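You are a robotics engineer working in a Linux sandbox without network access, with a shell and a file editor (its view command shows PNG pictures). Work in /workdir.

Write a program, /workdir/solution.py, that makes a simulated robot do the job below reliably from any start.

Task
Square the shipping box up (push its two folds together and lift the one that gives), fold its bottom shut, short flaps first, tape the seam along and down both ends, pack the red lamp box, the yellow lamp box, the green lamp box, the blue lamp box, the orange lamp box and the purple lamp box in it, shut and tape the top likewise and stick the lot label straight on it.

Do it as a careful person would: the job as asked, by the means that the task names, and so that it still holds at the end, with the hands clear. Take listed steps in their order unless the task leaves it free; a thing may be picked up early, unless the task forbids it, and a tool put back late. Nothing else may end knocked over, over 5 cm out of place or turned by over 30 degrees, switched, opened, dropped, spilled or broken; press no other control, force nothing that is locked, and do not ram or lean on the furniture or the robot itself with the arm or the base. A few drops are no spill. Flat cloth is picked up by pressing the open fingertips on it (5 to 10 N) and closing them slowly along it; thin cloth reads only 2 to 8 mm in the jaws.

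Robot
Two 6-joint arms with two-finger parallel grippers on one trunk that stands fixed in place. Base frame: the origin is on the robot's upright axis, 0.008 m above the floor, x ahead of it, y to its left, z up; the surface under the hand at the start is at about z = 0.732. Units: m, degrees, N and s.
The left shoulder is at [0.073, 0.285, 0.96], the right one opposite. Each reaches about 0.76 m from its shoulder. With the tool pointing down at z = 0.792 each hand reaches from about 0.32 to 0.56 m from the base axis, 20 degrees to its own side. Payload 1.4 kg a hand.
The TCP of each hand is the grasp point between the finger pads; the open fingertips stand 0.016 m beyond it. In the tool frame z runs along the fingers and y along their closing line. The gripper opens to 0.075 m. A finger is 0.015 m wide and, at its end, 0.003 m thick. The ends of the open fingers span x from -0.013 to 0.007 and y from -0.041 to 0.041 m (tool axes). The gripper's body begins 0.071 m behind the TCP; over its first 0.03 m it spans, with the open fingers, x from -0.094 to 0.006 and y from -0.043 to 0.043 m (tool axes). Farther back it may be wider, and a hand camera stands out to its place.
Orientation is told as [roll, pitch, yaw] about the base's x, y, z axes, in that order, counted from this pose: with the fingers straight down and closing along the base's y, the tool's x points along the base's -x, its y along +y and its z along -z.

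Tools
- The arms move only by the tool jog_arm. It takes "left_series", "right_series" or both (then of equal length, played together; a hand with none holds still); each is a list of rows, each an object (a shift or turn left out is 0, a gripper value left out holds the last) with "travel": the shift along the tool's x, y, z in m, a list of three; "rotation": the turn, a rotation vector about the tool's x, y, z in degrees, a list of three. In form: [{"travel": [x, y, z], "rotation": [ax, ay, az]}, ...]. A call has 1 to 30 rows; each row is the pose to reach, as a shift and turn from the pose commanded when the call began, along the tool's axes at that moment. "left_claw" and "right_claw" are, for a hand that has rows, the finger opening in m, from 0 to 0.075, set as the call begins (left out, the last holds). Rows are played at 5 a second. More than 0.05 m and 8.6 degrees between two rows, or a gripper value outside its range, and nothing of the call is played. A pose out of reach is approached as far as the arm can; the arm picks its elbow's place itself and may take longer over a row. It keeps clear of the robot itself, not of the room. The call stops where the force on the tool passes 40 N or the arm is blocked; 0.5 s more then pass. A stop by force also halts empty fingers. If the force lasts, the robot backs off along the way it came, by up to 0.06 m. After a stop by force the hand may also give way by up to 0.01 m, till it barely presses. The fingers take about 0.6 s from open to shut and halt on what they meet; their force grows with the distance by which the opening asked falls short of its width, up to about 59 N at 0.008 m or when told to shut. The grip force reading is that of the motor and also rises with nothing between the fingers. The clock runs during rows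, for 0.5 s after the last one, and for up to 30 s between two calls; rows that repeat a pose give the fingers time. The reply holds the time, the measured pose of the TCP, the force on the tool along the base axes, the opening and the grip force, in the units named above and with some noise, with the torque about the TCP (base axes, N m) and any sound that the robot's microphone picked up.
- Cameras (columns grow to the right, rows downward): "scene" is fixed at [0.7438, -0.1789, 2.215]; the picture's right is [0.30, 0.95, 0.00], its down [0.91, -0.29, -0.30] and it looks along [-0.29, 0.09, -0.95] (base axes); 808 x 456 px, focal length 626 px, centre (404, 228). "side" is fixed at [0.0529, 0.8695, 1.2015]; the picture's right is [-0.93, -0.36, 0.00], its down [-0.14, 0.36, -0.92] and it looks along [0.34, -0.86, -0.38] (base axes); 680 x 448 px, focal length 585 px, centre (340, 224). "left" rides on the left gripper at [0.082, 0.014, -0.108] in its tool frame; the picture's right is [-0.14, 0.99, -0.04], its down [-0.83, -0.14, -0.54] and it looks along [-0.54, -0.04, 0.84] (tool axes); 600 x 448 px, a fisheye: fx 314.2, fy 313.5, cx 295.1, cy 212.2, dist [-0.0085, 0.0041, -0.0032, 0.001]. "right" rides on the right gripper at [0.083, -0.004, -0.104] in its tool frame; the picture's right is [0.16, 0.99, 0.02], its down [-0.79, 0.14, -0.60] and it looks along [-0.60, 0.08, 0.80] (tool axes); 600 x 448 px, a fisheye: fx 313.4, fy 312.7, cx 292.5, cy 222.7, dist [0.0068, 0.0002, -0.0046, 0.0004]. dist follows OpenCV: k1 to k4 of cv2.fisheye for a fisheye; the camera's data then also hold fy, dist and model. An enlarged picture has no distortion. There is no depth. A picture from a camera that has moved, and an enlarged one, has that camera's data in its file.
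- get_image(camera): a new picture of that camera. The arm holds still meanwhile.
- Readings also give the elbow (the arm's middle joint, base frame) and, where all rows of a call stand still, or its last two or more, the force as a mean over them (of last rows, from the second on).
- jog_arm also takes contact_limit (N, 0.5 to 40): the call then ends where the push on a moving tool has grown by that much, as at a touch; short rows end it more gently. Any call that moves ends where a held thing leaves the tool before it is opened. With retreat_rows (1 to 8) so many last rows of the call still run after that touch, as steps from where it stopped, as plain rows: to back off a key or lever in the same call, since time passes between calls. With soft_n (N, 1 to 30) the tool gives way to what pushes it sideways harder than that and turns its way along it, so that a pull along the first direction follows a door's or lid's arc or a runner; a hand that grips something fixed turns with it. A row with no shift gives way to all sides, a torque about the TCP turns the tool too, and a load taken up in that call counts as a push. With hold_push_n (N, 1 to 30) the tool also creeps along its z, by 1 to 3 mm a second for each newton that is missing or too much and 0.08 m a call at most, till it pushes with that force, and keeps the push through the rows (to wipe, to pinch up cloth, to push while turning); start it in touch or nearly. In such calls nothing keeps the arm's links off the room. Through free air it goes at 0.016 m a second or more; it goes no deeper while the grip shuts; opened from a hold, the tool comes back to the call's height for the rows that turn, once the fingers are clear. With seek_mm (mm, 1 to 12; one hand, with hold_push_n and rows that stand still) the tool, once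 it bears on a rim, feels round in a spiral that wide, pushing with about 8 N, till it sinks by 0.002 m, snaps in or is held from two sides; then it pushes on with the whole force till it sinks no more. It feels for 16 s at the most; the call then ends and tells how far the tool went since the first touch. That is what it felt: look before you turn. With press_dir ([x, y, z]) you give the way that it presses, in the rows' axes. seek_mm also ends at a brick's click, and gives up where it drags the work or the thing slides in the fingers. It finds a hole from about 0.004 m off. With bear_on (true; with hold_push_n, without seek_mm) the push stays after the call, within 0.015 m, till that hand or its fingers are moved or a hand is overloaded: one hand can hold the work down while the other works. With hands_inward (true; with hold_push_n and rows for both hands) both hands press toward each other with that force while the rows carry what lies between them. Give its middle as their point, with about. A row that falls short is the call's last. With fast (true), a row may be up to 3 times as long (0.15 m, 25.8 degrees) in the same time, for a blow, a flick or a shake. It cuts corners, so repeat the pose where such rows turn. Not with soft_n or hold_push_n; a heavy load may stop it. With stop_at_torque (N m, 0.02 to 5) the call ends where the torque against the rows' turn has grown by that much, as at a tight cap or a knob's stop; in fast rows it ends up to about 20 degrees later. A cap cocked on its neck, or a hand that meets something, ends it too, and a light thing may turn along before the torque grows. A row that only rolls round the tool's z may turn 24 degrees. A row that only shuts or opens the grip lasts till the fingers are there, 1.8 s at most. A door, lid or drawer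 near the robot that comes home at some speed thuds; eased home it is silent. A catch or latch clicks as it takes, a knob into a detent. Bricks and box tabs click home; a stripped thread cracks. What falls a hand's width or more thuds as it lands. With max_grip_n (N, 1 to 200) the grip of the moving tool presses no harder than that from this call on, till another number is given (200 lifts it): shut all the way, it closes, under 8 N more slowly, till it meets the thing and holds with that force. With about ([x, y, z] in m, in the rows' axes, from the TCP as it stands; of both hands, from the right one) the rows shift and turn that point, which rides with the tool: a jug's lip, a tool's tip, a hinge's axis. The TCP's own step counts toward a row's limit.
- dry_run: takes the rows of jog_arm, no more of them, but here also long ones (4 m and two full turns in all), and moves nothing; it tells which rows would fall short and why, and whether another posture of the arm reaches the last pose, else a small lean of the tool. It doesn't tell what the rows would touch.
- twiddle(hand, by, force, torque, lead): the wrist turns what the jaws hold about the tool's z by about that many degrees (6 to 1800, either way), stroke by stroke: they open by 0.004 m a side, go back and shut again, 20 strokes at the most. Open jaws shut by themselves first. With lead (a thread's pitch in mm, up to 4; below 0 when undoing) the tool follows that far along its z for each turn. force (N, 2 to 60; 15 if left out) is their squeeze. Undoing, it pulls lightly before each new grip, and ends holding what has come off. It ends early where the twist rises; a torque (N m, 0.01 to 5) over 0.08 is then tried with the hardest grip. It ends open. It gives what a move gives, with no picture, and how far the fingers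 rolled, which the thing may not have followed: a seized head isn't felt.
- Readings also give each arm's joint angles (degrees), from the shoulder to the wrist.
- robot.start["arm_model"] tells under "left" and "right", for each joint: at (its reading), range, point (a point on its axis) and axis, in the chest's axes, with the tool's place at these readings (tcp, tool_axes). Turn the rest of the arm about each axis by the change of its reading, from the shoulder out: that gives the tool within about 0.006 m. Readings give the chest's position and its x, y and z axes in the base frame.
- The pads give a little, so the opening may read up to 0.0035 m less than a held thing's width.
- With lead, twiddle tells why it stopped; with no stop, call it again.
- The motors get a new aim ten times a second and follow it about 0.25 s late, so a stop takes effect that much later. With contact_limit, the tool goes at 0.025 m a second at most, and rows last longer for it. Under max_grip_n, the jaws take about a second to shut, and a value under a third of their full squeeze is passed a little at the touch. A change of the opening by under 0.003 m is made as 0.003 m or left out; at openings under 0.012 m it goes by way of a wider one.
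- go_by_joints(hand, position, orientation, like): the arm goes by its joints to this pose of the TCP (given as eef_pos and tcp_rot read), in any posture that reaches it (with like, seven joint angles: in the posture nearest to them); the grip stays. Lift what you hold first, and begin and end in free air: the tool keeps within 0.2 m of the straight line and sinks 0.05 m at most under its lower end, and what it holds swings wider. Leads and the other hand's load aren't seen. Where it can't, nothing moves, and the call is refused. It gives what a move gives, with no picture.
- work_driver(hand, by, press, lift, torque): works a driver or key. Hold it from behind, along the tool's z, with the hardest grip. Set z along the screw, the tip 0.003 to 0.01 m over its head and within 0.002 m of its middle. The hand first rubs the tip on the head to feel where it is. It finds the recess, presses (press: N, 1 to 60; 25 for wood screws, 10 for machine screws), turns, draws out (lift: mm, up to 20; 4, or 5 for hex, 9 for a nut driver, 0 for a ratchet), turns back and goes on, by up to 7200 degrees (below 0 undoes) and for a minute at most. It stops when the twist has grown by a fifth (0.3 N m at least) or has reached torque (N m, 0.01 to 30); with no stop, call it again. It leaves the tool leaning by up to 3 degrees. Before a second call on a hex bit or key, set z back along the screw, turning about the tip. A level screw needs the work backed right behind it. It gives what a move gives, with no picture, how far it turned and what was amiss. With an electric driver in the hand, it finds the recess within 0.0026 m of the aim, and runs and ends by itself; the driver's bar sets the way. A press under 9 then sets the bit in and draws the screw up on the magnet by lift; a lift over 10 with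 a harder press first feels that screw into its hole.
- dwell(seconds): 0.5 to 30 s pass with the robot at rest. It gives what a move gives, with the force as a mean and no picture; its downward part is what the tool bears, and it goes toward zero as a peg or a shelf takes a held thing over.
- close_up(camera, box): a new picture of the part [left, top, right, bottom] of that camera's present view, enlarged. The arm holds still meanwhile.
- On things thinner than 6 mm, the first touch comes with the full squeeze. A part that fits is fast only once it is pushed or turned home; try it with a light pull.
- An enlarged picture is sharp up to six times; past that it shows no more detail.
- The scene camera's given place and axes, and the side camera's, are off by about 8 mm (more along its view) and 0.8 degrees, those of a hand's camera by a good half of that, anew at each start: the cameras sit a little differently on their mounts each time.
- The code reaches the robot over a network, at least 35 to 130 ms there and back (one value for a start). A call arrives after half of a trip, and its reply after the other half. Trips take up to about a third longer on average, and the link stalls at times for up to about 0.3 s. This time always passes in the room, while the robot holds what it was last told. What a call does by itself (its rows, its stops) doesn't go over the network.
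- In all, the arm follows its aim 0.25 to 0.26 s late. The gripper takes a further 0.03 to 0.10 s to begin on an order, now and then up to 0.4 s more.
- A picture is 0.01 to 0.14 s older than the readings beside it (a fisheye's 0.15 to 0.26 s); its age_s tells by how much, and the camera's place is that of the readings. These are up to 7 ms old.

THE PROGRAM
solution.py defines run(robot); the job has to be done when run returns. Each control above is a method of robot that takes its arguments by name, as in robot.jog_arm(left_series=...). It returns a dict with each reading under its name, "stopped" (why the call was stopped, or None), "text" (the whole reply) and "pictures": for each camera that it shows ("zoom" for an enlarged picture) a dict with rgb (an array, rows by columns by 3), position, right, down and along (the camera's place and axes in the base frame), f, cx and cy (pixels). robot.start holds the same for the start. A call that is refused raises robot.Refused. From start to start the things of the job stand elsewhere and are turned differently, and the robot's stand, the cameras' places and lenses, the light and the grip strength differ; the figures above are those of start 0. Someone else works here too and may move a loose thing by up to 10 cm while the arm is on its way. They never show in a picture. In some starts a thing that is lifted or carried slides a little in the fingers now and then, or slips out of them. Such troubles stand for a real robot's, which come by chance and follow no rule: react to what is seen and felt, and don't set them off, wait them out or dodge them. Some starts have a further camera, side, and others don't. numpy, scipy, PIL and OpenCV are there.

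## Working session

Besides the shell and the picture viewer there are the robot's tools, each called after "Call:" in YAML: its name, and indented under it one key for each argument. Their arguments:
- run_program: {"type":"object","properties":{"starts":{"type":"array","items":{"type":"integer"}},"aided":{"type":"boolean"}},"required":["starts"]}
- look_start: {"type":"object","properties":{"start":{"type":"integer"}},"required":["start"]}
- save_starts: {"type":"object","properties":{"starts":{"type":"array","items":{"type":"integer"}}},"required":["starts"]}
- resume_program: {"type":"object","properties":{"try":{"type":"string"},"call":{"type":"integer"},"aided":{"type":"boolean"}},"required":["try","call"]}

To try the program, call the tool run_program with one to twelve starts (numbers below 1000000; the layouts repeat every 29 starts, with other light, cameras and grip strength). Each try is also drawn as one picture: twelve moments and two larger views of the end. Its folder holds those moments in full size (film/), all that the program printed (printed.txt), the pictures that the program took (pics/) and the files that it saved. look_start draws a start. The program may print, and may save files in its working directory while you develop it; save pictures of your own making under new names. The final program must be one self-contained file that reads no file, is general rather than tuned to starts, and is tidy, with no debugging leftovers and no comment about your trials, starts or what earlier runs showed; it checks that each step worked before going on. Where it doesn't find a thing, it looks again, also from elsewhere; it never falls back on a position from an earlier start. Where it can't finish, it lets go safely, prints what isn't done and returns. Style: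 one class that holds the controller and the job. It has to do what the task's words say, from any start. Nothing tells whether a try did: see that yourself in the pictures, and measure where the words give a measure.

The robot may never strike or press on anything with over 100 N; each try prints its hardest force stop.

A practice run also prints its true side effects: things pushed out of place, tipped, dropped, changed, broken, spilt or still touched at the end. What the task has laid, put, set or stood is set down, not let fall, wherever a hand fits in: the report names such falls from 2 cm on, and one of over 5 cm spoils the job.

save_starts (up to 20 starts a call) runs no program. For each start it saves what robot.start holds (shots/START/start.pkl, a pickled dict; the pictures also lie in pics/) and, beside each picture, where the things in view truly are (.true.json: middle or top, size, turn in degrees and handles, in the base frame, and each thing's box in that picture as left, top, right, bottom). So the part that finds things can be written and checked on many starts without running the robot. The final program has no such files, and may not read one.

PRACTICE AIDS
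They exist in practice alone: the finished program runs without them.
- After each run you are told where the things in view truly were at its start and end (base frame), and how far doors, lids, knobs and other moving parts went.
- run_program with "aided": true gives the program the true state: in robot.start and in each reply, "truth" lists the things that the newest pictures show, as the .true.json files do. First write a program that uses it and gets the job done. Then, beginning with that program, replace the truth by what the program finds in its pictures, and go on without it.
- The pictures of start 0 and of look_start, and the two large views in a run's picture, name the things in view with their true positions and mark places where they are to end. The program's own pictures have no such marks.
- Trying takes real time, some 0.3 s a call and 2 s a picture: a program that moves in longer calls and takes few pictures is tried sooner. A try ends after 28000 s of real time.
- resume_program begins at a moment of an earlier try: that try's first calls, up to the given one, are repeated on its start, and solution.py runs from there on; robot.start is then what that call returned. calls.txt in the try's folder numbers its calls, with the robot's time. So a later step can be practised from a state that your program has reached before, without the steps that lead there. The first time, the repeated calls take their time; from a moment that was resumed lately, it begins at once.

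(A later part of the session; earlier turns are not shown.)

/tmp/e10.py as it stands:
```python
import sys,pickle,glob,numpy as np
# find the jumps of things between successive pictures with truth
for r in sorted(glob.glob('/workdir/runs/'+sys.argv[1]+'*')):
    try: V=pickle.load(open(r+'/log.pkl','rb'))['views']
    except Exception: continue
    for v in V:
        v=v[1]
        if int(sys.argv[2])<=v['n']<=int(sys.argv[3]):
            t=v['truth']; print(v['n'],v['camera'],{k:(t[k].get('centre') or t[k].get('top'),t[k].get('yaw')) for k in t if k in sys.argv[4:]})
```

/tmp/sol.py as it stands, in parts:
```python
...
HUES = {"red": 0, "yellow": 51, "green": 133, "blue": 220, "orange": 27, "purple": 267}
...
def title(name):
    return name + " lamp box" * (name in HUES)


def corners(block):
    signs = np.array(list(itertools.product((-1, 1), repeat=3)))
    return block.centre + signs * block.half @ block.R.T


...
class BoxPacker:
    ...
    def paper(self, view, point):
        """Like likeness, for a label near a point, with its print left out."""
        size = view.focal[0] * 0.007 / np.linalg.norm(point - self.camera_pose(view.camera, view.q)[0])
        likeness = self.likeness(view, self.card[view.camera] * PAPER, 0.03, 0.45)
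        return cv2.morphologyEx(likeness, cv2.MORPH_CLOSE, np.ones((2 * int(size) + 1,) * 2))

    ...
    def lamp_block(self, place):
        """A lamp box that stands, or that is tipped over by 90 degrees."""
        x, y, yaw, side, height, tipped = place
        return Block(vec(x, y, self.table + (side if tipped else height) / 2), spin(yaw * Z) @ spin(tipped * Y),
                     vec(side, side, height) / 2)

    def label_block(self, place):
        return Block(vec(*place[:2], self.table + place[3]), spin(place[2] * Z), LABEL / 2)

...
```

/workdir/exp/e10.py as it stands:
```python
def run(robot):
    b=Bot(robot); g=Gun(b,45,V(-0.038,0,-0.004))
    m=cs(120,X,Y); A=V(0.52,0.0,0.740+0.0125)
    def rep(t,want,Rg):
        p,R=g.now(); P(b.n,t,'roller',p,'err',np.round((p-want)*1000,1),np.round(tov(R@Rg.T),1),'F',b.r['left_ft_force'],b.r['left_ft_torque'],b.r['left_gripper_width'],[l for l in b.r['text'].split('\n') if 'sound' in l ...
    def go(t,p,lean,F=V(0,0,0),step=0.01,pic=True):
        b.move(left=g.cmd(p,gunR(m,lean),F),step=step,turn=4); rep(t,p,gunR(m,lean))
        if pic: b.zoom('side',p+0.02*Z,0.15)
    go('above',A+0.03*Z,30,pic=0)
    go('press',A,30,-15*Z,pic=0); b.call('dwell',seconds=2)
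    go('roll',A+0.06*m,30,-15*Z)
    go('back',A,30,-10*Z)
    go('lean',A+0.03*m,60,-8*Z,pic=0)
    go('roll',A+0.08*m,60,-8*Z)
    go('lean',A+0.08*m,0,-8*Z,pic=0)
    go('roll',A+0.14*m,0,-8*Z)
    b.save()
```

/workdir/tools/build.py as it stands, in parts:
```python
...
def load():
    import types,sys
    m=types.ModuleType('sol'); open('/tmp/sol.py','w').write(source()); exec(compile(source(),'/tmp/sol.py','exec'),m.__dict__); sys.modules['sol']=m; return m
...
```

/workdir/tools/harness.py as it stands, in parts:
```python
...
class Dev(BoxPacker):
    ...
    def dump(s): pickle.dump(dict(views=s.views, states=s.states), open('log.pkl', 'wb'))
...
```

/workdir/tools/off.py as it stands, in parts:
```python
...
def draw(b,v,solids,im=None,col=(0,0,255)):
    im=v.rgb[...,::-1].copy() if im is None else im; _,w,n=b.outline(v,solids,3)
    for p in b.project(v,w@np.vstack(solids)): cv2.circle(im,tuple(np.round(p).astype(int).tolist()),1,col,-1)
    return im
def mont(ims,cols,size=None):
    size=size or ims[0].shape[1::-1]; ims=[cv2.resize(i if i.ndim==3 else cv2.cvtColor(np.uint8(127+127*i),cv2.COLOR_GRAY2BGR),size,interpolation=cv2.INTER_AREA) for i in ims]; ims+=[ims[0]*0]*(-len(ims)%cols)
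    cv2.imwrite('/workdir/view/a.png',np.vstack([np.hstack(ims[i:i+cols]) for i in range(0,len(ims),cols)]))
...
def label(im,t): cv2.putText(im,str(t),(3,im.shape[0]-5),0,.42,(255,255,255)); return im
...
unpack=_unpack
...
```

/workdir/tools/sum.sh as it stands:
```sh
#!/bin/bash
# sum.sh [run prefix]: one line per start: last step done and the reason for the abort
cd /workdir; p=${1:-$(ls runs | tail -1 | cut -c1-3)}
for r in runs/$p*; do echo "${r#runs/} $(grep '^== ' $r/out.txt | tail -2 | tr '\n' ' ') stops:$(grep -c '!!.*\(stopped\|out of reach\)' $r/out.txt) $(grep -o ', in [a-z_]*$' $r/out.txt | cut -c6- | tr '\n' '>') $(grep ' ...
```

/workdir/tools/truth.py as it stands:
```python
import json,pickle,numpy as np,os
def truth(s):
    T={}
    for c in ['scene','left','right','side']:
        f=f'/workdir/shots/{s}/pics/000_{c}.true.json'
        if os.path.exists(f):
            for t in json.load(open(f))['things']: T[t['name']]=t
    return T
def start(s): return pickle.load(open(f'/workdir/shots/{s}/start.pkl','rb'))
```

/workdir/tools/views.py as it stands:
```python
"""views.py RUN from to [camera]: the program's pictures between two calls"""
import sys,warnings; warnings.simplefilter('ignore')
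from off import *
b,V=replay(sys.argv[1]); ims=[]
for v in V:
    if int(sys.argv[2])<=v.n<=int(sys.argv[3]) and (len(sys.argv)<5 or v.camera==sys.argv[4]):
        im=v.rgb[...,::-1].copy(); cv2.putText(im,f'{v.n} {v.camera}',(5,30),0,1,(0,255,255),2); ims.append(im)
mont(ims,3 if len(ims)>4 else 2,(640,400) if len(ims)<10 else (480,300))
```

```bash
cd /workdir; bash tools/sum.sh 146; grep 'AGAIN\|nudge 0\.\|repark\|stopped\|FALLEN\|ANEW\|leant\|out of reach' runs/146*/out.txt | cut -c1-220; tail -25 runs/146_start256/out.txt | cut -c1-250; echo; tail -40 runs/146_start260/out.txt | cut -c1-250
```

```text
146_start250 == [551] t=1189.2 s19 == [551] t=1189.2 end  stops:0  
146_start251 == [553] t=1225.8 s19 == [553] t=1225.8 end  stops:0  
146_start252 == [584] t=1336.3 s19 == [584] t=1336.3 end  stops:1  
146_start253 == [573] t=1279.5 s19 == [573] t=1279.5 end  stops:1  
146_start254 == [569] t=1308.0 s19 == [569] t=1308.0 end  stops:0  
146_start255 == [617] t=1402.4 s19 == [617] t=1402.4 end  stops:0  
146_start256 == [565] t=1226.2 s18 == [644] t=1379.4 end  stops:0 run>main>see_through>stick_label>take_label> RuntimeError: the left hand gets no hold of the label
146_start257 == [541] t=1169.4 s19 == [541] t=1169.4 end  stops:0  
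146_start258 == [544] t=1195.7 s19 == [544] t=1195.7 end  stops:0  
146_start259 == [558] t=1213.9 s19 == [558] t=1213.9 end  stops:0  
146_start260 == [304] t=655.6 s9 == [382] t=805.2 end  stops:3 travel>travel>play>expect> RuntimeError: a move was cut short: stopped in row 16 (right hand): the force on the tool passed its limit at 40 N (the readings are from after the st
146_start261 == [609] t=1224.5 s19 == [609] t=1224.5 end  stops:4  
runs/146_start251/out.txt:   nudge 0.012 -0.01 0.3
runs/146_start251/out.txt:   AGAIN: the hand gets no hold of the orange lamp box
runs/146_start252/out.txt:[333] !! stopped in row 6 (right hand): the held thing left the tool; the commanded pose is now the measured one
runs/146_start252/out.txt:   FALLEN ('right', 'yellow') [ 0.3218 -0.302   0.9212]
runs/146_start253/out.txt:[522] !! stopped in row 3 (left hand): the held thing left the tool; the commanded pose is now the measured one
runs/146_start253/out.txt:   FALLEN ('left', 'gun') [0.2836 0.5212 0.7894]
runs/146_start255/out.txt:   AGAIN: the tape gun doesn't stay seated in the fingers
runs/146_start255/out.txt:   AGAIN: the tape gun doesn't stay seated in the fingers
runs/146_start256/out.txt:   AGAIN: the tape gun doesn't stay seated in the fingers
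runs/146_start256/out.txt:   AGAIN: the tape gun doesn't stay seated in the fingers
runs/146_start256/out.txt:   AGAIN: the tape gun doesn't stay seated in the fingers
runs/146_start256/out.txt:   ANEW the left hand gets no hold of the label
runs/146_start260/out.txt:   repark -11.65909611124918 0.9967912570180214 1.0
runs/146_start260/out.txt:   ANEW the yellow lamp box doesn't stay in its place
runs/146_start260/out.txt:[336] !! stopped in row 21 (right hand): the force on the tool passed its limit at 40 N (the readings are from after the stop); the commanded pose is now the measured one
runs/146_start260/out.txt:   ANEW a move was cut short: stopped in row 21 (right hand): the force on the tool passed its limit at 40 N (the readings are from after the stop); the commanded pose is now the measured one
runs/146_start260/out.txt:[350] !! stopped in row 6 (right hand): the force on the tool passed its limit at 40 N (the readings are from after the stop); the commanded pose is now the measured one
runs/146_start260/out.txt:   ANEW a move was cut short: stopped in row 6 (right hand): the force on the tool passed its limit at 40 N (the readings are from after the stop); the commanded pose is now the measured one
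runs/146_start260/out.txt:   AGAIN: the hand gets no hold of the yellow lamp box
runs/146_start260/out.txt:[380] !! stopped in row 16 (right hand): the force on the tool passed its limit at 40 N (the readings are from after the stop); the commanded pose is now the measured one
runs/146_start260/out.txt:   ANEW a move was cut short: stopped in row 16 (right hand): the force on the tool passed its limit at 40 N (the readings are from after the stop); the commanded pose is now the measured one
runs/146_start260/out.txt:    self.expect(jolts >= 0, "a move was cut short: " + stopped)
runs/146_start260/out.txt:RuntimeError: a move was cut short: stopped in row 16 (right hand): the force on the tool passed its limit at 40 N (the readings are from after the stop); the commanded pose is now the measured 
runs/146_start261/out.txt:   repark -10.330753856349379 1.0 0.9966688410646363
runs/146_start261/out.txt: -40 -48 -53 -52 -42 -32R -22 -14R -5 14R[213] !! right hand out of reach, approached as far as the arm can: row 14 (row 14: the arm would meet the robot's body; short by 0.014 m and 0.0 degrees
runs/146_start261/out.txt:[431] !! stopped in row 8 (left hand): the held thing left the tool; the commanded pose is now the measured one
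runs/146_start261/out.txt:   FALLEN ('left', 'gun') [0.5813 0.3344 0.9207]
runs/146_start261/out.txt:   repark -4.362789419273617 1.0 0.9914802279021409
runs/146_start261/out.txt:[464] !! stopped in row 4 (left hand): the held thing left the tool; the commanded pose is now the measured one
runs/146_start261/out.txt:[466] !! stopped (left hand): the held thing left the tool; the commanded pose is now the measured one
runs/146_start261/out.txt:   FALLEN ('left', 'gun') [0.5586 0.2652 0.8029]
runs/146_start261/out.txt:   repark 0.5576368674101531 1.0 1.0

== [565] t=1226.2 s18
   done: put the tape gun back cpu 2
   box [  0.426   0.095 -58.979  92.472  89.515  89.887  90.     90.018] 0.95
   label [0. 0. 0.] 0.0
   label [0. 0. 0.] 0.0
   label [0. 0. 0.] 0.0
   ANEW the left hand gets no hold of the label
ABORT Traceback (most recent call last):
  File "solution.py", line 2334, in run
    try: main(s)
         ~~~~^^^
  File "solution.py", line 2351, in main
    t=time.process_time(); s.see_through(*step); s.done=i+1; s.mark(f's{i+1}'); P('   done:',what,'cpu',round(time.process_time()-t))
                           ~~~~~~~~~~~~~^^^^^^^
  File "solution.py", line 2221, in see_through
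    return step()
  File "solution.py", line 2170, in stick_label
    hold = self.take_label()
  File "solution.py", line 2158, in take_label
    raise RuntimeError("the left hand gets no hold of the label")
RuntimeError: the left hand gets no hold of the label


== [644] t=1379.4 end

   done: pack the red lamp box cpu 2
[307] reach (travel) -40.8 right [-25.  84.  14.  15.  77.  -1.]
[311] reach (travel) -38.5 right [-17.  84.  14.  15.  82.   1.]
[315] reach (travel) -58.7 right [-25.  84.  14.  16.  73.  -3.]
[319] reach (travel) -44.5 right [-15.  84.  14.  15.  83.   1.]
[323] reach (travel) -62.8 right [-25.  84.  14.  16.  73.  -3.]
   ANEW the yellow lamp box doesn't stay in its place
[331] reach -52.2 right [-24.  85.  14.  10.  75.  -3.]
[336] !! stopped in row 21 (right hand): the force on the tool passed its limit at 40 N (the readings are from after the stop); the commanded pose is now the measured one
   ANEW a move was cut short: stopped in row 21 (right hand): the force on the tool passed its limit at 40 N (the readings are from after the stop); the commanded pose is now the measured one
[341] reach -5.8 left [-30. -19.  87.  92.  90.  -0.]
[350] !! stopped in row 6 (right hand): the force on the tool passed its limit at 40 N (the readings are from after the stop); the commanded pose is now the measured one
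   ANEW a move was cut short: stopped in row 6 (right hand): the force on the tool passed its limit at 40 N (the readings are from after the stop); the commanded pose is now the measured one
[355] reach -6.0 left [-30. -19.  87.  92.  90.  -1.]
[364] reach (travel) -51.2 right [-3. 84. 14. 15. 95.  7.]
[370] reach (travel) -51.3 right [-3. 84. 14. 15. 95.  7.]
[371] reach -50.9 right [-3. 85. 14. 14. 95.  7.]
[372] reach -50.2 right [-3. 93. 14.  6. 95.  7.]
[373] reach -51.3 right [-3. 84. 14. 15. 95.  7.]
   AGAIN: the hand gets no hold of the yellow lamp box
[374] reach (travel) -51.3 right [-3. 84. 14. 15. 95.  7.]
[380] !! stopped in row 16 (right hand): the force on the tool passed its limit at 40 N (the readings are from after the stop); the commanded pose is now the measured one
   ANEW a move was cut short: stopped in row 16 (right hand): the force on the tool passed its limit at 40 N (the readings are from after the stop); the commanded pose is now the measured one
ABORT d, new[hand], claw)
    ~~~~~~~~~~~^^^^^^^^^^^^^^^^^^^^^^^
  File "solution.py", line 2318, in travel
    s.worst = (0,); BoxPacker.travel(s, *a, **k); s.mark()
                    ~~~~~~~~~~~~~~~~^^^^^^^^^^^^
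  File "solution.py", line 572, in travel
    self.play({hand: way}, None if claw is None else {hand: claw}, pace=0.4 if self.bears(hand) else 1)
    ~~~~~~~~~^^^^^^^^^^^^^^^^^^^^^^^^^^^^^^^^^^^^^^^^^^^^^^^^^^^^^^^^^^^^^^^^^^^^^^^^^^^^^^^^^^^^^^^^^^
  File "solution.py", line 449, in play
    self.expect(jolts >= 0, "a move was cut short: " + stopped)
    ~~~~~~~~~~~^^^^^^^^^^^^^^^^^^^^^^^^^^^^^^^^^^^^^^^^^^^^^^^^
  File "solution.py", line 403, in expect
    raise RuntimeError(trouble)
RuntimeError: a move was cut short: stopped in row 16 (right hand): the force on the tool passed its limit at 40 N (the readings are from after the stop); the commanded pose is now the measured one


== [382] t=805.2 end
```

```bash
cd /workdir; ./py /tmp/e10.py 146_start260 300 380 'yellow lamp box' | head -30; cd tools; ../py views.py 146_start260 304 325; cp ../view/a.png ../view/b.png; ../py views.py 146_start256 566 644
```

```text
305 scene {'yellow lamp box': ([0.314, -0.181, 0.774], -121.0)}
309 right {'yellow lamp box': ([0.314, -0.181, 0.774], -121.0)}
310 scene {'yellow lamp box': ([0.314, -0.181, 0.774], -121.0)}
313 right {'yellow lamp box': ([0.314, -0.181, 0.774], -121.0)}
314 scene {'yellow lamp box': ([0.314, -0.181, 0.774], -121.0)}
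317 right {'yellow lamp box': ([0.314, -0.181, 0.774], -121.0)}
318 scene {'yellow lamp box': ([0.314, -0.181, 0.774], -121.0)}
321 right {'yellow lamp box': ([0.314, -0.181, 0.774], -121.0)}
322 scene {'yellow lamp box': ([0.314, -0.181, 0.774], -121.0)}
325 right {'yellow lamp box': ([0.314, -0.181, 0.774], -121.0)}
326 scene {'yellow lamp box': ([0.314, -0.181, 0.774], -121.0)}
335 scene {'yellow lamp box': ([0.314, -0.181, 0.774], -121.0)}
348 scene {'yellow lamp box': ([0.314, -0.181, 0.774], -121.0)}
362 scene {'yellow lamp box': ([0.314, -0.181, 0.774], -121.0)}
366 right {'yellow lamp box': ([0.314, -0.181, 0.774], -121.0)}
367 scene {'yellow lamp box': ([0.314, -0.181, 0.774], -121.0)}
369 scene {'yellow lamp box': ([0.314, -0.181, 0.774], -121.0)}
376 right {'yellow lamp box': ([0.314, -0.181, 0.774], -121.0)}
377 scene {'yellow lamp box': ([0.314, -0.181, 0.774], -121.0)}
379 scene {'yellow lamp box': ([0.314, -0.181, 0.774], -121.0)}
```

View /workdir/view/b.png

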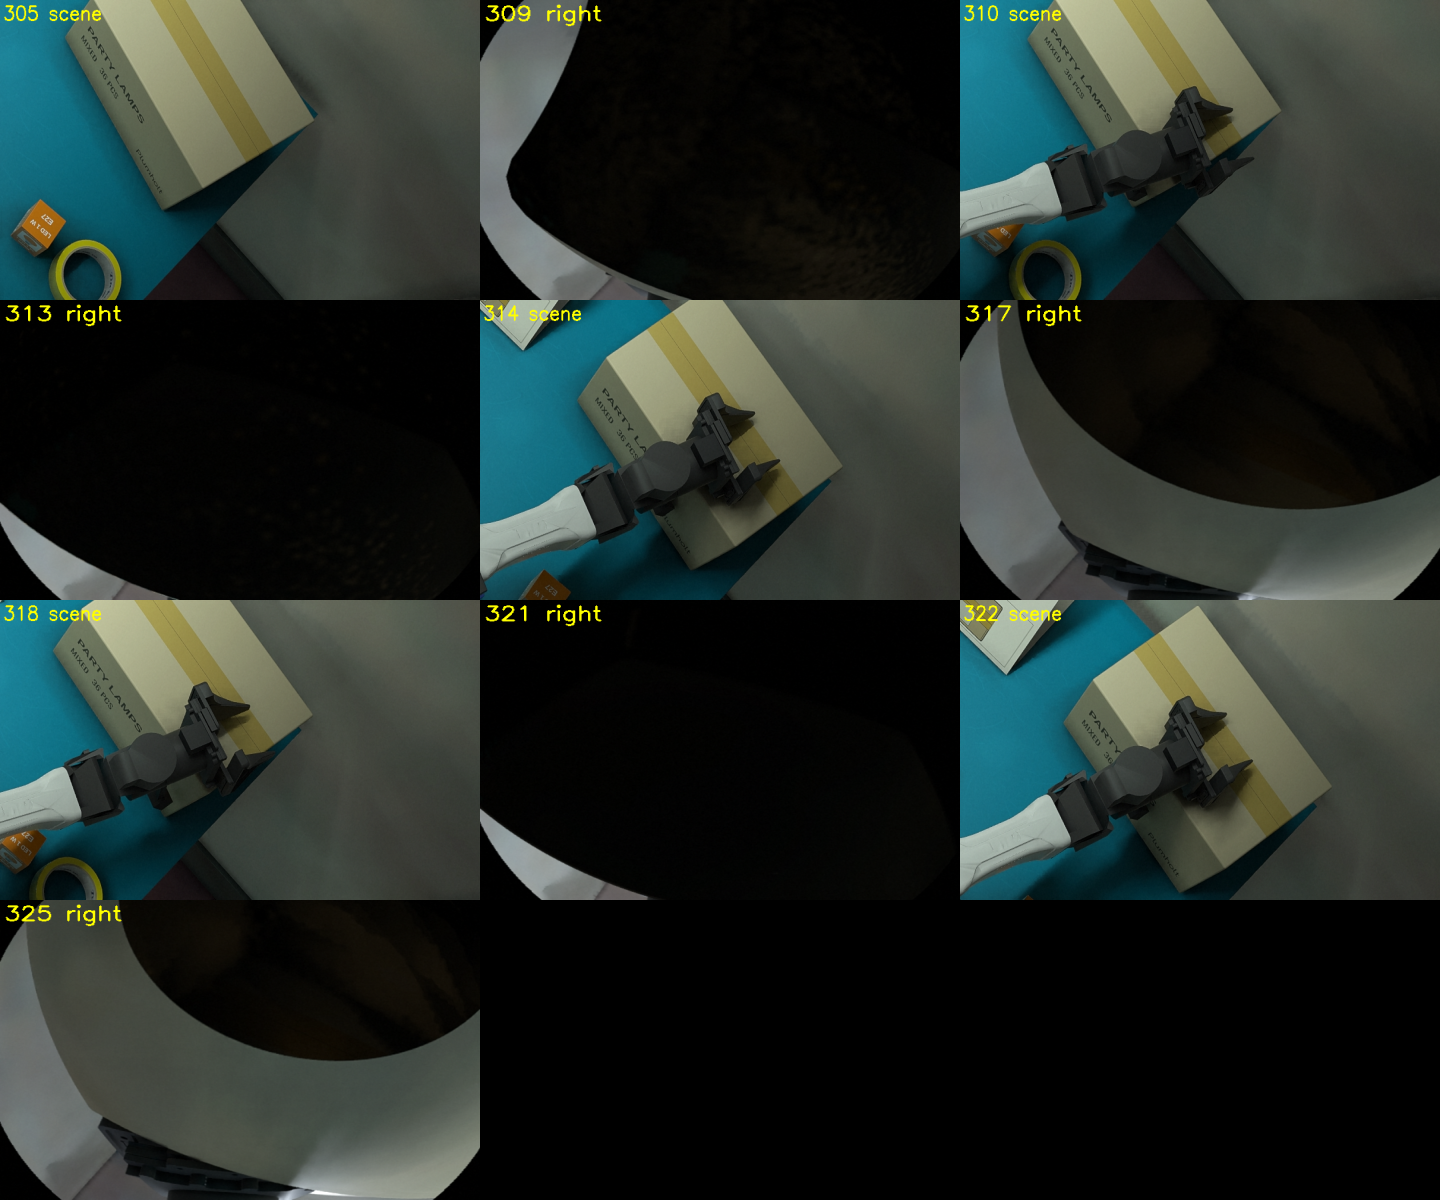

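View /workdir/view/a.png

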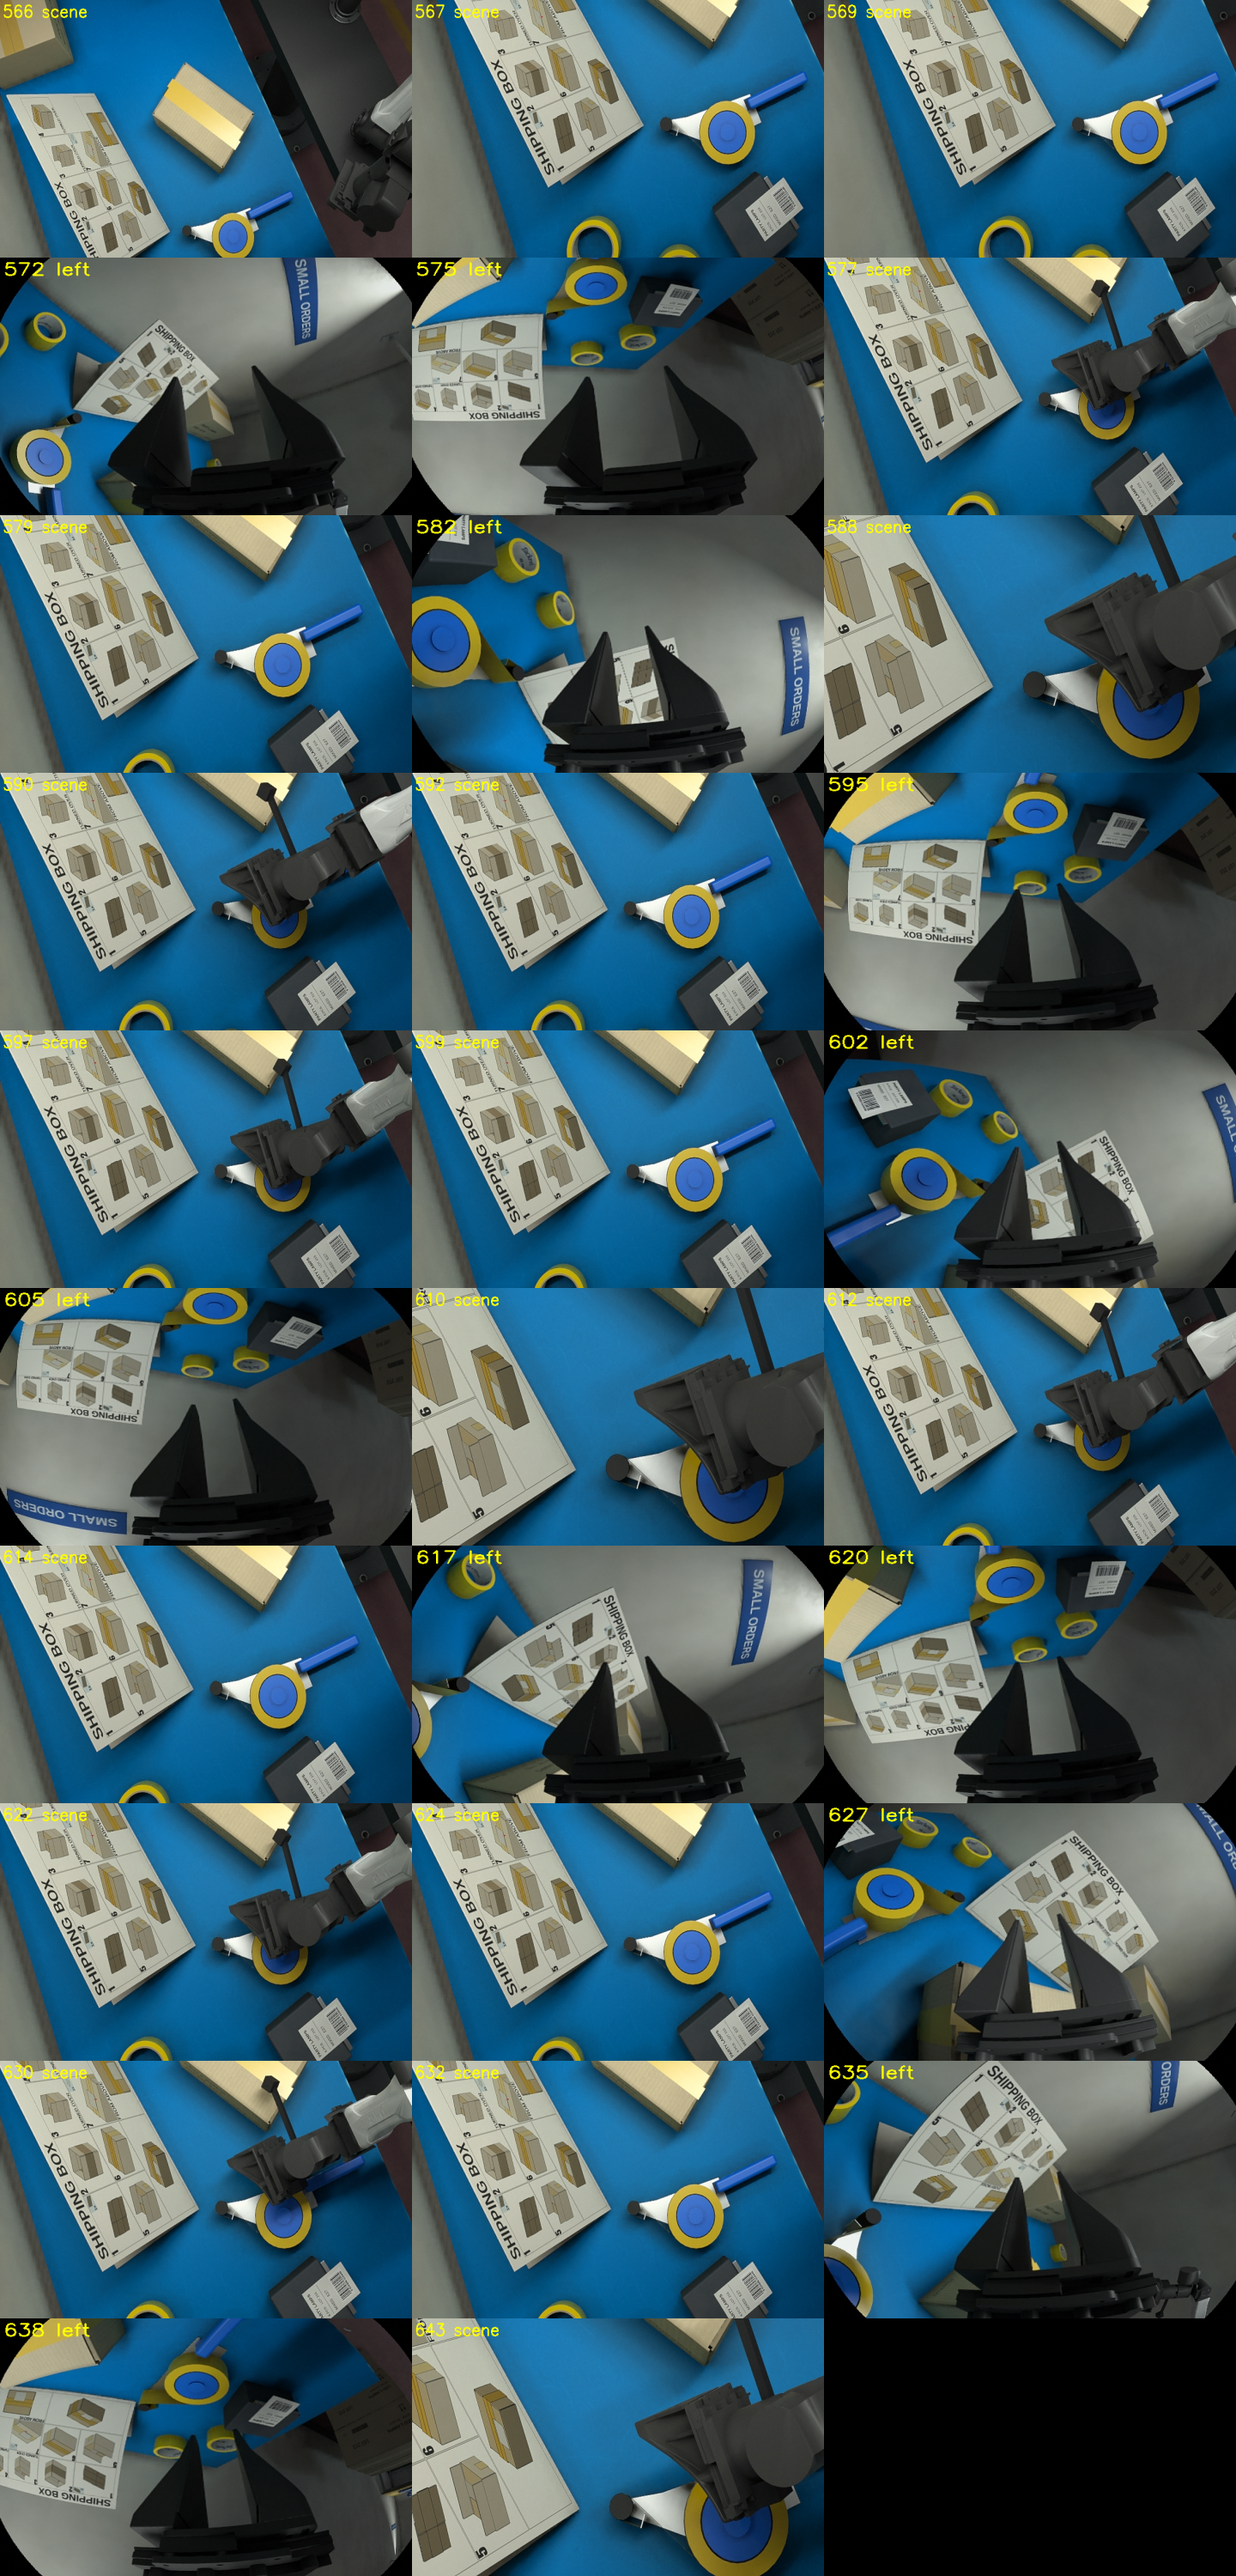

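```bash
cd /workdir; cat tools/off.py; sed -n 1,22p runs/146_start256/out.txt | cut -c1-200; sed -n 1,22p runs/146_start260/out.txt | cut -c1-200; ls runs | wc -l; du -sh runs; ls runs/146_start256 | head; ls runs/120*/ | head -20; df -h /workdir | tail -1
```

```text
"""offline access: from off import *; b,views=replay(run[,key])"""
import sys,os,glob,types; sys.path[:0]=['/workdir/tools']; import build,dev
os.makedirs('/tmp/dry',exist_ok=True); os.chdir('/tmp/dry')
_src=build.source()+open('/workdir/tools/harness.py').read(); open('/tmp/sol.py','w').write(_src); exec(compile(_src,'/tmp/sol.py','exec'))
def replay(run,key='end'):
    d,n,st=dev.getstate(run,key); b=Dev(SimpleNamespace(start={}),pickle.loads(zlib.decompress(st)))
    if not hasattr(b,"card"): b.card=dict.fromkeys(b.lenses,b.colours["card"])
    V=_unpack(pickle.load(open(d+'/log.pkl','rb'))['views'])
    F=sorted([f for f in glob.glob(d+'/pics/*.png') if '/000_' not in f],key=lambda f:int(f.split('/')[-1].split('_')[0]))[-len(V):]
    for v,f in zip(V,F):
        v.watched=getattr(v,'watched',v.camera); v.rgb=cv2.imread(f)[...,::-1].copy()
        if not hasattr(v,'postures'): c=Dev(SimpleNamespace(start={}),pickle.loads(zlib.decompress(dev.getstate(run,v.n)[2]))); v.postures=[(h,c.joints(h),.075) for h in HANDS]
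    return b,V
def draw(b,v,solids,im=None,col=(0,0,255)):
    im=v.rgb[...,::-1].copy() if im is None else im; _,w,n=b.outline(v,solids,3)
    for p in b.project(v,w@np.vstack(solids)): cv2.circle(im,tuple(np.round(p).astype(int).tolist()),1,col,-1)
    return im
def mont(ims,cols,size=None):
    size=size or ims[0].shape[1::-1]; ims=[cv2.resize(i if i.ndim==3 else cv2.cvtColor(np.uint8(127+127*i),cv2.COLOR_GRAY2BGR),size,interpolation=cv2.INTER_AREA) for i in ims]; ims+=[ims[0]*0]*(-len(ims)%cols)
    cv2.imwrite('/workdir/view/a.png',np.vstack([np.hstack(ims[i:i+cols]) for i in range(0,len(ims),cols)]))
import truth as T
def shot(n):
    """a packer on a saved start whose looks give the start pictures"""
    import dry2
    b=Dev(dry2.Fake(T.start(n))); b.truth=T.truth(n); b.table=min(t['foot_top_z'][0] for t in b.truth.values() if 'foot_top_z' in t)
    return b
def calibrated(run):
    b,V=replay(run); f=f'/tmp/cal_{run}.pkl'
    if not os.path.exists(f): b.flat,m=b.adjust(V[3:],b.flat); pickle.dump(b.state(),open(f,'wb'))
    b=Dev(SimpleNamespace(start={}),pickle.loads(zlib.decompress(pickle.load(open(f,'rb'))))); return b,V
def scene(n):
    """a surveyed packer for a saved start, on the kinematic stand-in"""
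    b=shot(n); v=b.look('scene'); b.learn_card_colour(v); f=f'/workdir/shots/{n}/scene.pkl'; t=b.truth
    if not os.path.exists(f):
        i=t['shipping box inside']; pl={'carton':vec(*(vec(*i['top'])+.049*mix(i['yaw']+90,X,Y))[:2],i['yaw'])}; A=[];B=[]
        def pair(p,q,z): 
            if p is not None and np.linalg.norm(p[:2]-q[:2])<.045: A.append(b.project(v,vec(*p[:2],z))); B.append(vec(*q[:2],z))
        pair(b.spot_carton(v,pl['carton'],.06),pl['carton'],b.table+.01)
        l=t['lot label']; pl['label']=vec(*l['centre'][:2],l['yaw'],.075); pair(b.spot_label(v,pl['label'],.06),pl['label'],b.table+.075)
        for k in HUES:
            l=t.get(k+' lamp box') or T.truth((n+29)%58).get(k+' lamp box') if n<11 or n>28 else t.get(k+' lamp box')
            if l: pl[k]=vec(*l['centre'][:2],l['yaw'],*l['size'][1:]); pair(b.spot_lamp(k,v,pl[k],.05),pl[k],b.table+pl[k][4])
        def r(x): b.camera_errors['scene']=x*(.008,.008,.015,.6,.6,.6); return np.r_[(b.project(v,np.array(B))-A).ravel(),x]
        r(least_squares(r,np.zeros(6),loss='soft_l1').x)
        g=b.spot_gun(v,vec(.46,.33,0),.28)
        if n==12: g=replay('076_start12')[0].places['gun']
        if n==23: c,V=calibrated('075_start23'); g=c.spot_gun(V[1],vec(.46,.33,0),.28)
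        if g is None: sh=lambda p:b.gun_faces(*b.lying_gun(p)); g=b.search(v,b.hue_likeness(v,'blue'),sh,vec(.46,.33,0),.28,np.arange(-90,90,3))[0]
        pl['gun']=g; pickle.dump((b.camera_errors['scene'],pl),open(f,'wb'))
    b.camera_errors['scene'],pl=pickle.load(open(f,'rb'))
    for k,p in pl.items(): b.note(k,p)
    b.map_table([v]); b.top_view=b.sample(v.rgb,b.project(v,b.patch(vec(.5,0,b.table),.4,.75,.0038)))[::-1,::-1,::-1].copy()
    for h in HANDS: b.stand_back(h)
    return b
def plot(b,blocks,col=(0,0,255),im=None):
    im=b.top_view if im is None else im
    for k in blocks: c=corners(k); cv2.polylines(im,[cv2.convexHull(np.int32(np.c_[.75-c[:,1],.9-c[:,0]]/.0038))],True,col)
    return im
def label(im,t): cv2.putText(im,str(t),(3,im.shape[0]-5),0,.42,(255,255,255)); return im
def pretend(b):
    """stand-in that finds things where it believes them to be, and logs the worst room and gap of all moves"""
    b.locate=lambda name,hand,*a,**k:b.places[name]; b.things_moved=lambda:False; b.expect=b.follow_box=b.peek=b.mark=lambda *a,**k:None; b.seat=lambda *a:np.zeros(6); b.roller_miss=lambda:ZERO; b.aligned_strokes=lambda:b.tape_strokes(b.arms['left'].load.hold); b.unroll=lambda w:b.work(w,.006) or 5; b.look=lambda *a:None; b.log=[]; mv=b.move; fo=b.fold; b.short=b.peek; b.fold=lambda *a:fo(*a) or True; ro=b.roll_on_wall; b.roll_on_wall=lambda *a:ro(*a) or True
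    def move(ways,*a,**k):
        rows=b.between(ways,.02,8); mv(ways,*a,**k); f=[f for f in traceback.extract_stack() if f.filename=='/tmp/sol.py' and f.name not in('move_both','work','fold','unroll','roll_on_wall')][-1]; who=(__import__('re').findall(r'strokes(\.\w+)',f.line)+[f.name])[0]
        Q={h:np.array([b.posture(h,g)[0] for g in rows[h]]) for h in ways}
        for h in ways:
            room=min(b.room(h,g) for g in rows[h]); B=b.balls(h,Q[h])[:,2:]
            gaps={n:min(block_gap(B,x).min() for x in bl) for n,bl in b.obstacles.items() if n not in('carton','box','table')}
            gaps['clutter']=b.gap(B,list(b.obstacles)).min(); o=OTHER[h]; C=[b.command(h,g) for g in rows[h]]
            gaps['arm']=min(ball_gap(b.balls(h,q,None,False),b.balls(o,b.command(o,rows[o][i]) if o in ways else b.arms[o].commanded,None,False)) for i,q in enumerate(C))-.02
            gaps['load']=min(ball_gap(b.balls(h,q),b.balls(o,Q[o][i] if o in ways else b.posture(o,b.arms[o].goal)[0])) for i,q in enumerate(Q[h]))
            gaps['table']=block_gap(B,b.obstacles['table'][0]).min()+.012
            n=min(gaps,key=gaps.get); b.log.append((who,h,room,n,gaps[n]))
    b.move=move; b.opening=lambda h:getattr(b,'W',0.021); return b
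def issues(b,skip=()):
    o={}
    for who,h,room,n,g in b.log:
        if room<0: k=f'{who}/{h[0]}/room'; o[k]=min(o.get(k,0),round(room))
        if g<.004 and (who,n) not in skip: k=f'{who}/{h[0]}/{n}'; o[k]=min(o.get(k,9),round(g*1000))
    return ' '.join(f'{k}:{v}' for k,v in o.items())
def squared(n,fresh=False):
    """a stand-in packer after the squaring"""
    import dry2
    f=f'/workdir/shots/{n}/squared.pkl'; b=pretend(scene(n))
    if fresh or not os.path.exists(f):
        b.crack_open=lambda p:1; b.spot_carton=lambda v,g,r:g; b.home=b.places['gun']; b.shift_gun(b.parking_place()); b.square_up(); pickle.dump((b.places,b.home),open(f,'wb'))
    pl,b.home=pickle.load(open(f,'rb'))
    for k,p in pl.items(): b.note(k,p)
    b.log=[]; return b
unpack=_unpack
import warnings; warnings.simplefilter('ignore')
def state(run,k):
    S=pickle.load(open(f'/workdir/runs/{run}/log.pkl','rb'))['states']; k=S[k] if isinstance(k,str) else max(i for i in S if isinstance(i,int) and i<=k)
    return Dev(SimpleNamespace(start={}),pickle.loads(zlib.decompress(S[k])))
def gaps(b,h,q,claw=None):
    B=b.balls(h,q,claw)[...,2:,:]; g={n:round(1000*min(block_gap(B,x).min() for x in bl)) for n,bl in b.obstacles.items()}; g['clutter']=round(1000*b.gap(B,list(b.obstacles)).min())
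    return {k:v for k,v in g.items() if v<25}

== [77] t=124.7 s1
   done: find the things cpu 20
   seat [ 0.0013  0.0002  0.     -0.0077 -0.5294 -0.083 ] 0.88
   miss 0.007194285907135445

== [93] t=181.8 s2
   done: lay the tape gun ready cpu 28
   squaring place [  0.4217   0.1458 -76.0265] 2.722146999268296
fold -0.0005
17 0.0188
[  0.4112   0.1375 -72.6046] [  0.4168   0.1213 -74.3223  92.8747]
  [125] squared T: [0.417, 0.123, 0.749] -75.0 0 in [0.369, 0.11, 0.826] th [91.7, 88.3] bb=0 lb=0 lt=0 rb=0

== [125] t=259.3 s3
   done: square the box up cpu 16
[  0.4314   0.0777 -70.7405  90.    ]
   box [  0.431   0.083 -70.895  88.693  -0.153  -0.059   0.977   0.836] 0.99

== [135] t=299.1 s4
   done: stand it on its head cpu 14
   box [  0.43    0.083 -70.806  88.819   0.011  -0.332   0.566   0.671] 0.99

== [82] t=135.6 s1
   done: find the things cpu 22
   seat [-0.0005 -0.     -0.0001 -0.055  -0.5216  0.07  ] 0.78
   miss 0.006031559408619436

== [97] t=174.0 s2
   done: lay the tape gun ready cpu 18
   squaring place [  0.4665   0.0949 -76.3185] 2.763395635617307
fold 0.0022
fold -0.003
fold -0.0027
fold 0.0027
23 0.0301
[  0.4744   0.0904 -77.7594] [  0.4812   0.079  -78.7935  92.3187]
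  [131] squared T: [0.48, 0.077, 0.732] -79.0 0 in [0.431, 0.067, 0.809] th [91.7, 88.3] bb=0 lb=0 lt=1

== [131] t=254.4 s3
   done: square the box up cpu 14
[  0.4319   0.0808 -68.4623  90.    ]
   box [  0.431   0.083 -68.762  87.945  -0.301   0.986   1.334   0.885] 0.99

338
25G	runs
calls.txt
film
film.png
log.pkl
out.txt
pics
printed.txt
solution.py
runs/120_start0/:
calls.txt
film
film.png
log.pkl
out.txt
pics
printed.txt
solution.py

runs/120_start10/:
calls.txt
film
film.png
log.pkl
out.txt
pics
printed.txt
solution.py

/dev/vda        252G   27G   55G  34% /
```

```bash
cd /workdir; cat tools/harness.py | cut -c1-240; ls /tmp/*.py | wc -l; ls tools
```

```text
# ======================================================================= dev harness
import pickle, base64, zlib, traceback, time
np.set_printoptions(precision=4, suppress=True, linewidth=190)
_out = open('out.txt', 'w')
def P(*a): print(*a, file=_out, flush=True)
def _pack(o):
    if isinstance(o, Aim): return ('__Aim', tuple(o))
    if isinstance(o, Block): return ('__Block', tuple(o))
    if isinstance(o, SimpleNamespace): return ('__NS', _pack(vars(o)))
    if isinstance(o, dict): return {k: _pack(v) for k, v in o.items()}
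    if isinstance(o, (list, tuple)): return type(o)(_pack(v) for v in o)
    return o
def _unpack(o):
    if isinstance(o, tuple) and len(o) == 2 and isinstance(o[0], str) and o[0].startswith('__'):
        return Aim(*o[1]) if o[0] == '__Aim' else Block(*o[1]) if o[0] == '__Block' else SimpleNamespace(**_unpack(o[1]))
    if isinstance(o, dict): return {k: _unpack(v) for k, v in o.items()}
    if isinstance(o, (list, tuple)): return type(o)(_unpack(v) for v in o)
    return o
class Halt(BaseException): pass
class Dev(BoxPacker):
    firmness = 1
    def __init__(s, robot, state=None):
        s.views = []; s.states = {}; s.truth = {t['name']: t for t in robot.start.get('truth', [])}; s.fresh = {}; s.n = 0
        if state: s.__dict__.update(_unpack(state)); s.robot = robot
        else: BoxPacker.__init__(s, robot)
        for k in HUES:
            if k in s.places and len(s.places[k]) == 5: s.places[k] = np.r_[s.places[k], 0]
        for l in s.lenses.values():
            if 'shape' in l: l['rgb'] = np.zeros(l['shape'], np.uint8)
    def state(s):
        d = {k: v for k, v in vars(s).items() if k not in ('robot', 'views', 'states') and not callable(v)}
        d['reply'] = {k: v for k, v in s.reply.items() if k not in ('pictures', 'truth')}
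        d['lenses'] = {c: dict({k: v for k, v in l.items() if k != 'rgb'}, shape=l['rgb'].shape) for c, l in s.lenses.items()}
        return zlib.compress(pickle.dumps(_pack(d)))
    def note(s, k, p): return BoxPacker.note(s, k, np.r_[p, 0] if k in HUES and len(p) == 5 else p)
    def mark(s, tag=''):
        s.states[s.n] = s.state()
        if tag: P(f'\n== [{s.n}] t={s.reply.get("clock")} {tag}'); s.states[tag] = s.n
    def call(s, tool, **k):
        s.n += 1
        try: r = BoxPacker.call(s, tool, **k)
        except s.robot.Refused as e: P(f'[{s.n}] REFUSED', tool, str(e)[:150]); raise
        if 'truth' in r: s.fresh = {t['name']: t for t in r['truth']}; s.truth.update(s.fresh)
        for l in r['text'].split('\n'):
            if any(w in l for w in ('stopped', 'out of reach', 'leant')) or ('heard' in l and l.strip('heard: rip,')): P(f'[{s.n}] !!', l[:170])
        return r
    def look(s, *a, **k):
        v = BoxPacker.look(s, *a, **k); v.n = s.n
        s.views.append(_pack(SimpleNamespace(**{k: x for k, x in vars(v).items() if k != 'rgb'}, truth=s.fresh))); s.mark()
        return v
    def command(s, hand, goal):
        q = BoxPacker.command(s, hand, goal); r = s.room(hand, goal)
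        if r < getattr(s, 'worst', (0,))[0]: s.worst = (round(r, 1), hand, s.posture(hand, goal)[0].round())
        return q
    def move(s, *a, **k):
        s.worst = (0,); BoxPacker.move(s, *a, **k); s.mark()
        if s.worst[0] < -2: P(f'[{s.n}] reach', *s.worst)
    def travel(s, *a, **k):
        s.worst = (0,); BoxPacker.travel(s, *a, **k); s.mark()
        if s.worst[0] < -2: P(f'[{s.n}] reach (travel)', *s.worst)
    def unroll(s, ways):
        n = len(s.heard); r = BoxPacker.unroll(s, ways); p = s.pose('left')
        x = (p.p + p.R @ s.arms['left'].load.point - s.on_box(aim(ZERO, DOWN)).p) @ spin(s.places['box'][2] * Z)
        print(' %d%s' % (round(x[2] * 1000), ''.join(h[0].upper() for h in s.heard[n:])), end='', file=_out); return r
    def short(s, tag=''):
        t = s.fresh; b = t.get('shipping box', {})
        P(f'  [{s.n}] {tag} T:', b.get('centre'), b.get('yaw'), b.get('tilt'), 'in', t.get('shipping box inside', {}).get('top'), 'th', [v['now'] for k, v in t.items() if 'wall' in k][:2],
          ' '.join(k[13] + k.split()[3][0] + '=' + str(int(v['now'])) for k, v in sorted(t.items()) if 'flap' in k))
    def peek(s, tag='', at=None, size=0.16, camera='side'):
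        at = vec(0.44, 0.03, 0.85) if at is None else at
        s.look(camera if camera in s.lenses else 'scene', corners(Block(at, np.eye(3), np.full(3, size)))); s.short(tag)
    def dump(s): pickle.dump(dict(views=s.views, states=s.states), open('log.pkl', 'wb'))
def run(robot):
    s = Dev(robot, STATE and pickle.loads(zlib.decompress(base64.b64decode(STATE))))
    try: main(s)
    except BaseException: P('ABORT', traceback.format_exc()[-900:])
    s.mark('end'); s.dump()
def _peek_ends(s):
    if not PEEK_ENDS: return
    for h in HANDS:
        pts = np.array([s.on_box(aim(vec(-SIDE[h] * .114, a, z), DOWN)).p for a in (-.05, .05) for z in (-.09, 0)])
        for q in s.viewpoints(h, pts - .035 * Z, 1, .22, -.8 * SIDE[h] * mix(s.places['box'][2], X, Y)):
            s.travel(h, s.pose_at(h, q), OPEN); s.look(h, pts); P('ENDPIC', s.n)
        s.stand_back(h)
Dev.peek_ends = _peek_ends; PEEK_ENDS = True
109
be.sh
both.sh
boxeval.py
build.py
cam.py
dev.py
draw.py
dry.py
dry2.py
drycheck.py
drycheck2.py
drycheck3.py
drycheck4.py
ed.py
endpics.py
ends.py
go.py
harness.py
last.sh
mk.py
mont.py
off.py
ortho.py
out.sh
show.py
sq.py
st.py
sum.sh
trace.py
truth.py
views.py
```

```bash
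cd /workdir; cat > tools/survey_set.py <<'E'
"""collects the survey's views with the truth: /tmp/sv/RUN.pkl"""
import sys; sys.path[:0]=['/workdir/tools']
from off import *
os.makedirs('/tmp/sv',exist_ok=True); seen=set()
for d in sorted(glob.glob('/workdir/runs/1[0-9][0-9]_*'),reverse=True):
    run=d.split('/')[-1]; st=run.split('start')[1]
    if st in seen or int(run[:3])<112 or not os.path.exists(d+'/log.pkl'): continue
    if os.path.exists(f'/tmp/sv/{run}.pkl'): seen.add(st); continue
    L=pickle.load(open(d+'/log.pkl','rb')); S=L['states']
    if 's1' not in S: continue
    V=L['views']; F=sorted([f for f in glob.glob(d+'/pics/*.png') if '/000_' not in f],key=lambda f:int(f.split('/')[-1].split('_')[0]))[-len(V):]
    for v,f in zip(V,F): v[1]['file']=f
    pickle.dump(dict(state=S[S['s1']],views=[v for v in V if v[1]['n']<=S['s1']]),open(f'/tmp/sv/{run}.pkl','wb')); seen.add(st)
print(len(seen))
E
./py tools/survey_set.py; cat > /tmp/s1.py <<'E'
import sys; sys.path[:0]=['/workdir/tools']
from off import *
LP=[];LB=[];G=[];OT={}
for f in sorted(glob.glob('/tmp/sv/*.pkl')):
    D=pickle.load(open(f,'rb')); b=Dev(SimpleNamespace(start={}),pickle.loads(zlib.decompress(D['state']))); V=unpack(D['views']); t=b.truth; run=f[8:-4]
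    o=[]
    for k in [*HUES,'label']:
        x=t.get(title(k) if k in HUES else 'lot label')
        if x:
            (LP if k in HUES else LB).append([*x['centre'][:2],x['yaw']]); e=np.linalg.norm(b.places[k][:2]-x['centre'][:2])
            if e>.008: o.append((k,round(e*1000)))
    G.append(b.places['gun'])
    cams=''.join(v.camera[0] for v in V)
    if o or len(cams)>29: print(run,cams[19:],o)
for A in (LP,LB,G): print(np.percentile(A,[0,1,50,99,100],axis=0).T)
LP=np.array(LP); print(np.percentile(np.linalg.norm(LP[:,:2]-(.053,-.285),axis=1),[0,1,99,100]))
E
./py /tmp/s1.py
```

```text
139
117_start25 ssssssssssrrs [('purple', 60)]
122_start129 ssssssrrsssss [('yellow', 9)]
122_start133 ssssssssssrs []
123_start154 sssssssrsssss []
123_start161 sssssssrssss []
123_start166 ssssssssssrrs []
131_start183 sssssssrrsssss []
131_start184 ssssssssssrrs [('purple', 9)]
139_start221 ssssssssrrssss []
143_start223 ssssssssss [('red', 30)]
144_start217 ssssssssrsss [('purple', 25)]
144_start229 ssssssssssrrs []
145_start235 sssssssrssssrs []
145_start241 ssssssssss [('green', 26)]
145_start243 sssssssssss []
145_start244 sssssrrsssssssrrs []
146_start256 ssssssssss [('label', 331)]
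146_start259 ssssssssss [('blue', 46)]
146_start260 sssssrssssss [('yellow', 648)]
[[   0.291    0.294    0.448    0.693    0.73 ]
 [  -0.582   -0.567   -0.309   -0.123   -0.121]
 [-175.    -174.67   -10.     176.67   179.   ]]
[[   0.335    0.335    0.443    0.59     0.59 ]
 [   0.366    0.366    0.511    0.6      0.6  ]
 [-123.    -123.     -90.     -62.     -62.   ]]
[[  0.355    0.3568   0.4909   0.5789   0.5806]
 [  0.1405   0.1413   0.3194   0.4301   0.4305]
 [-32.1455 -27.8157   7.4237  58.5363  60.7558]]
[0.2514 0.2564 0.641  0.6947]
```

```bash
cd /workdir; cat >> tools/off.py <<'E'
def sv(run):
    D=pickle.load(open(f'/tmp/sv/{run}.pkl','rb')); b=Dev(SimpleNamespace(start={}),pickle.loads(zlib.decompress(D['state']))); V=unpack(D['views'])[19:]
    for v in V: v.rgb=cv2.imread(v.file)[...,::-1].copy(); v.watched=getattr(v,'watched',v.camera)
    return b,V
E
cat > /tmp/s2.py <<'E'
import sys; sys.path[:0]=['/workdir/tools']
from off import *
ims=[]
b,V=sv('146_start256')
for v in V[:3]: ims.append(label(draw(b,v,[corners(b.label_block(b.places['label']))]),v.n))
ims.append(b.paper(V[2],b.label_block(b.places['label']).centre))
b,V=sv('146_start260')
for v in V[3:7]: ims.append(label(draw(b,v,[corners(b.lamp_block(b.places['yellow']))]),v.n))
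for run,k,i in (('146_start259','blue',6),('143_start223','red',3),('145_start241','green',5),('144_start217','purple',10)):
    b,V=sv(run); v=V[i]; ims.append(label(draw(b,v,[corners(b.lamp_block(b.places[k]))]),f'{run} {k} {v.n}'))
mont(ims,3,(600,360))
E
./py /tmp/s2.py
```

```text
(no output)
```

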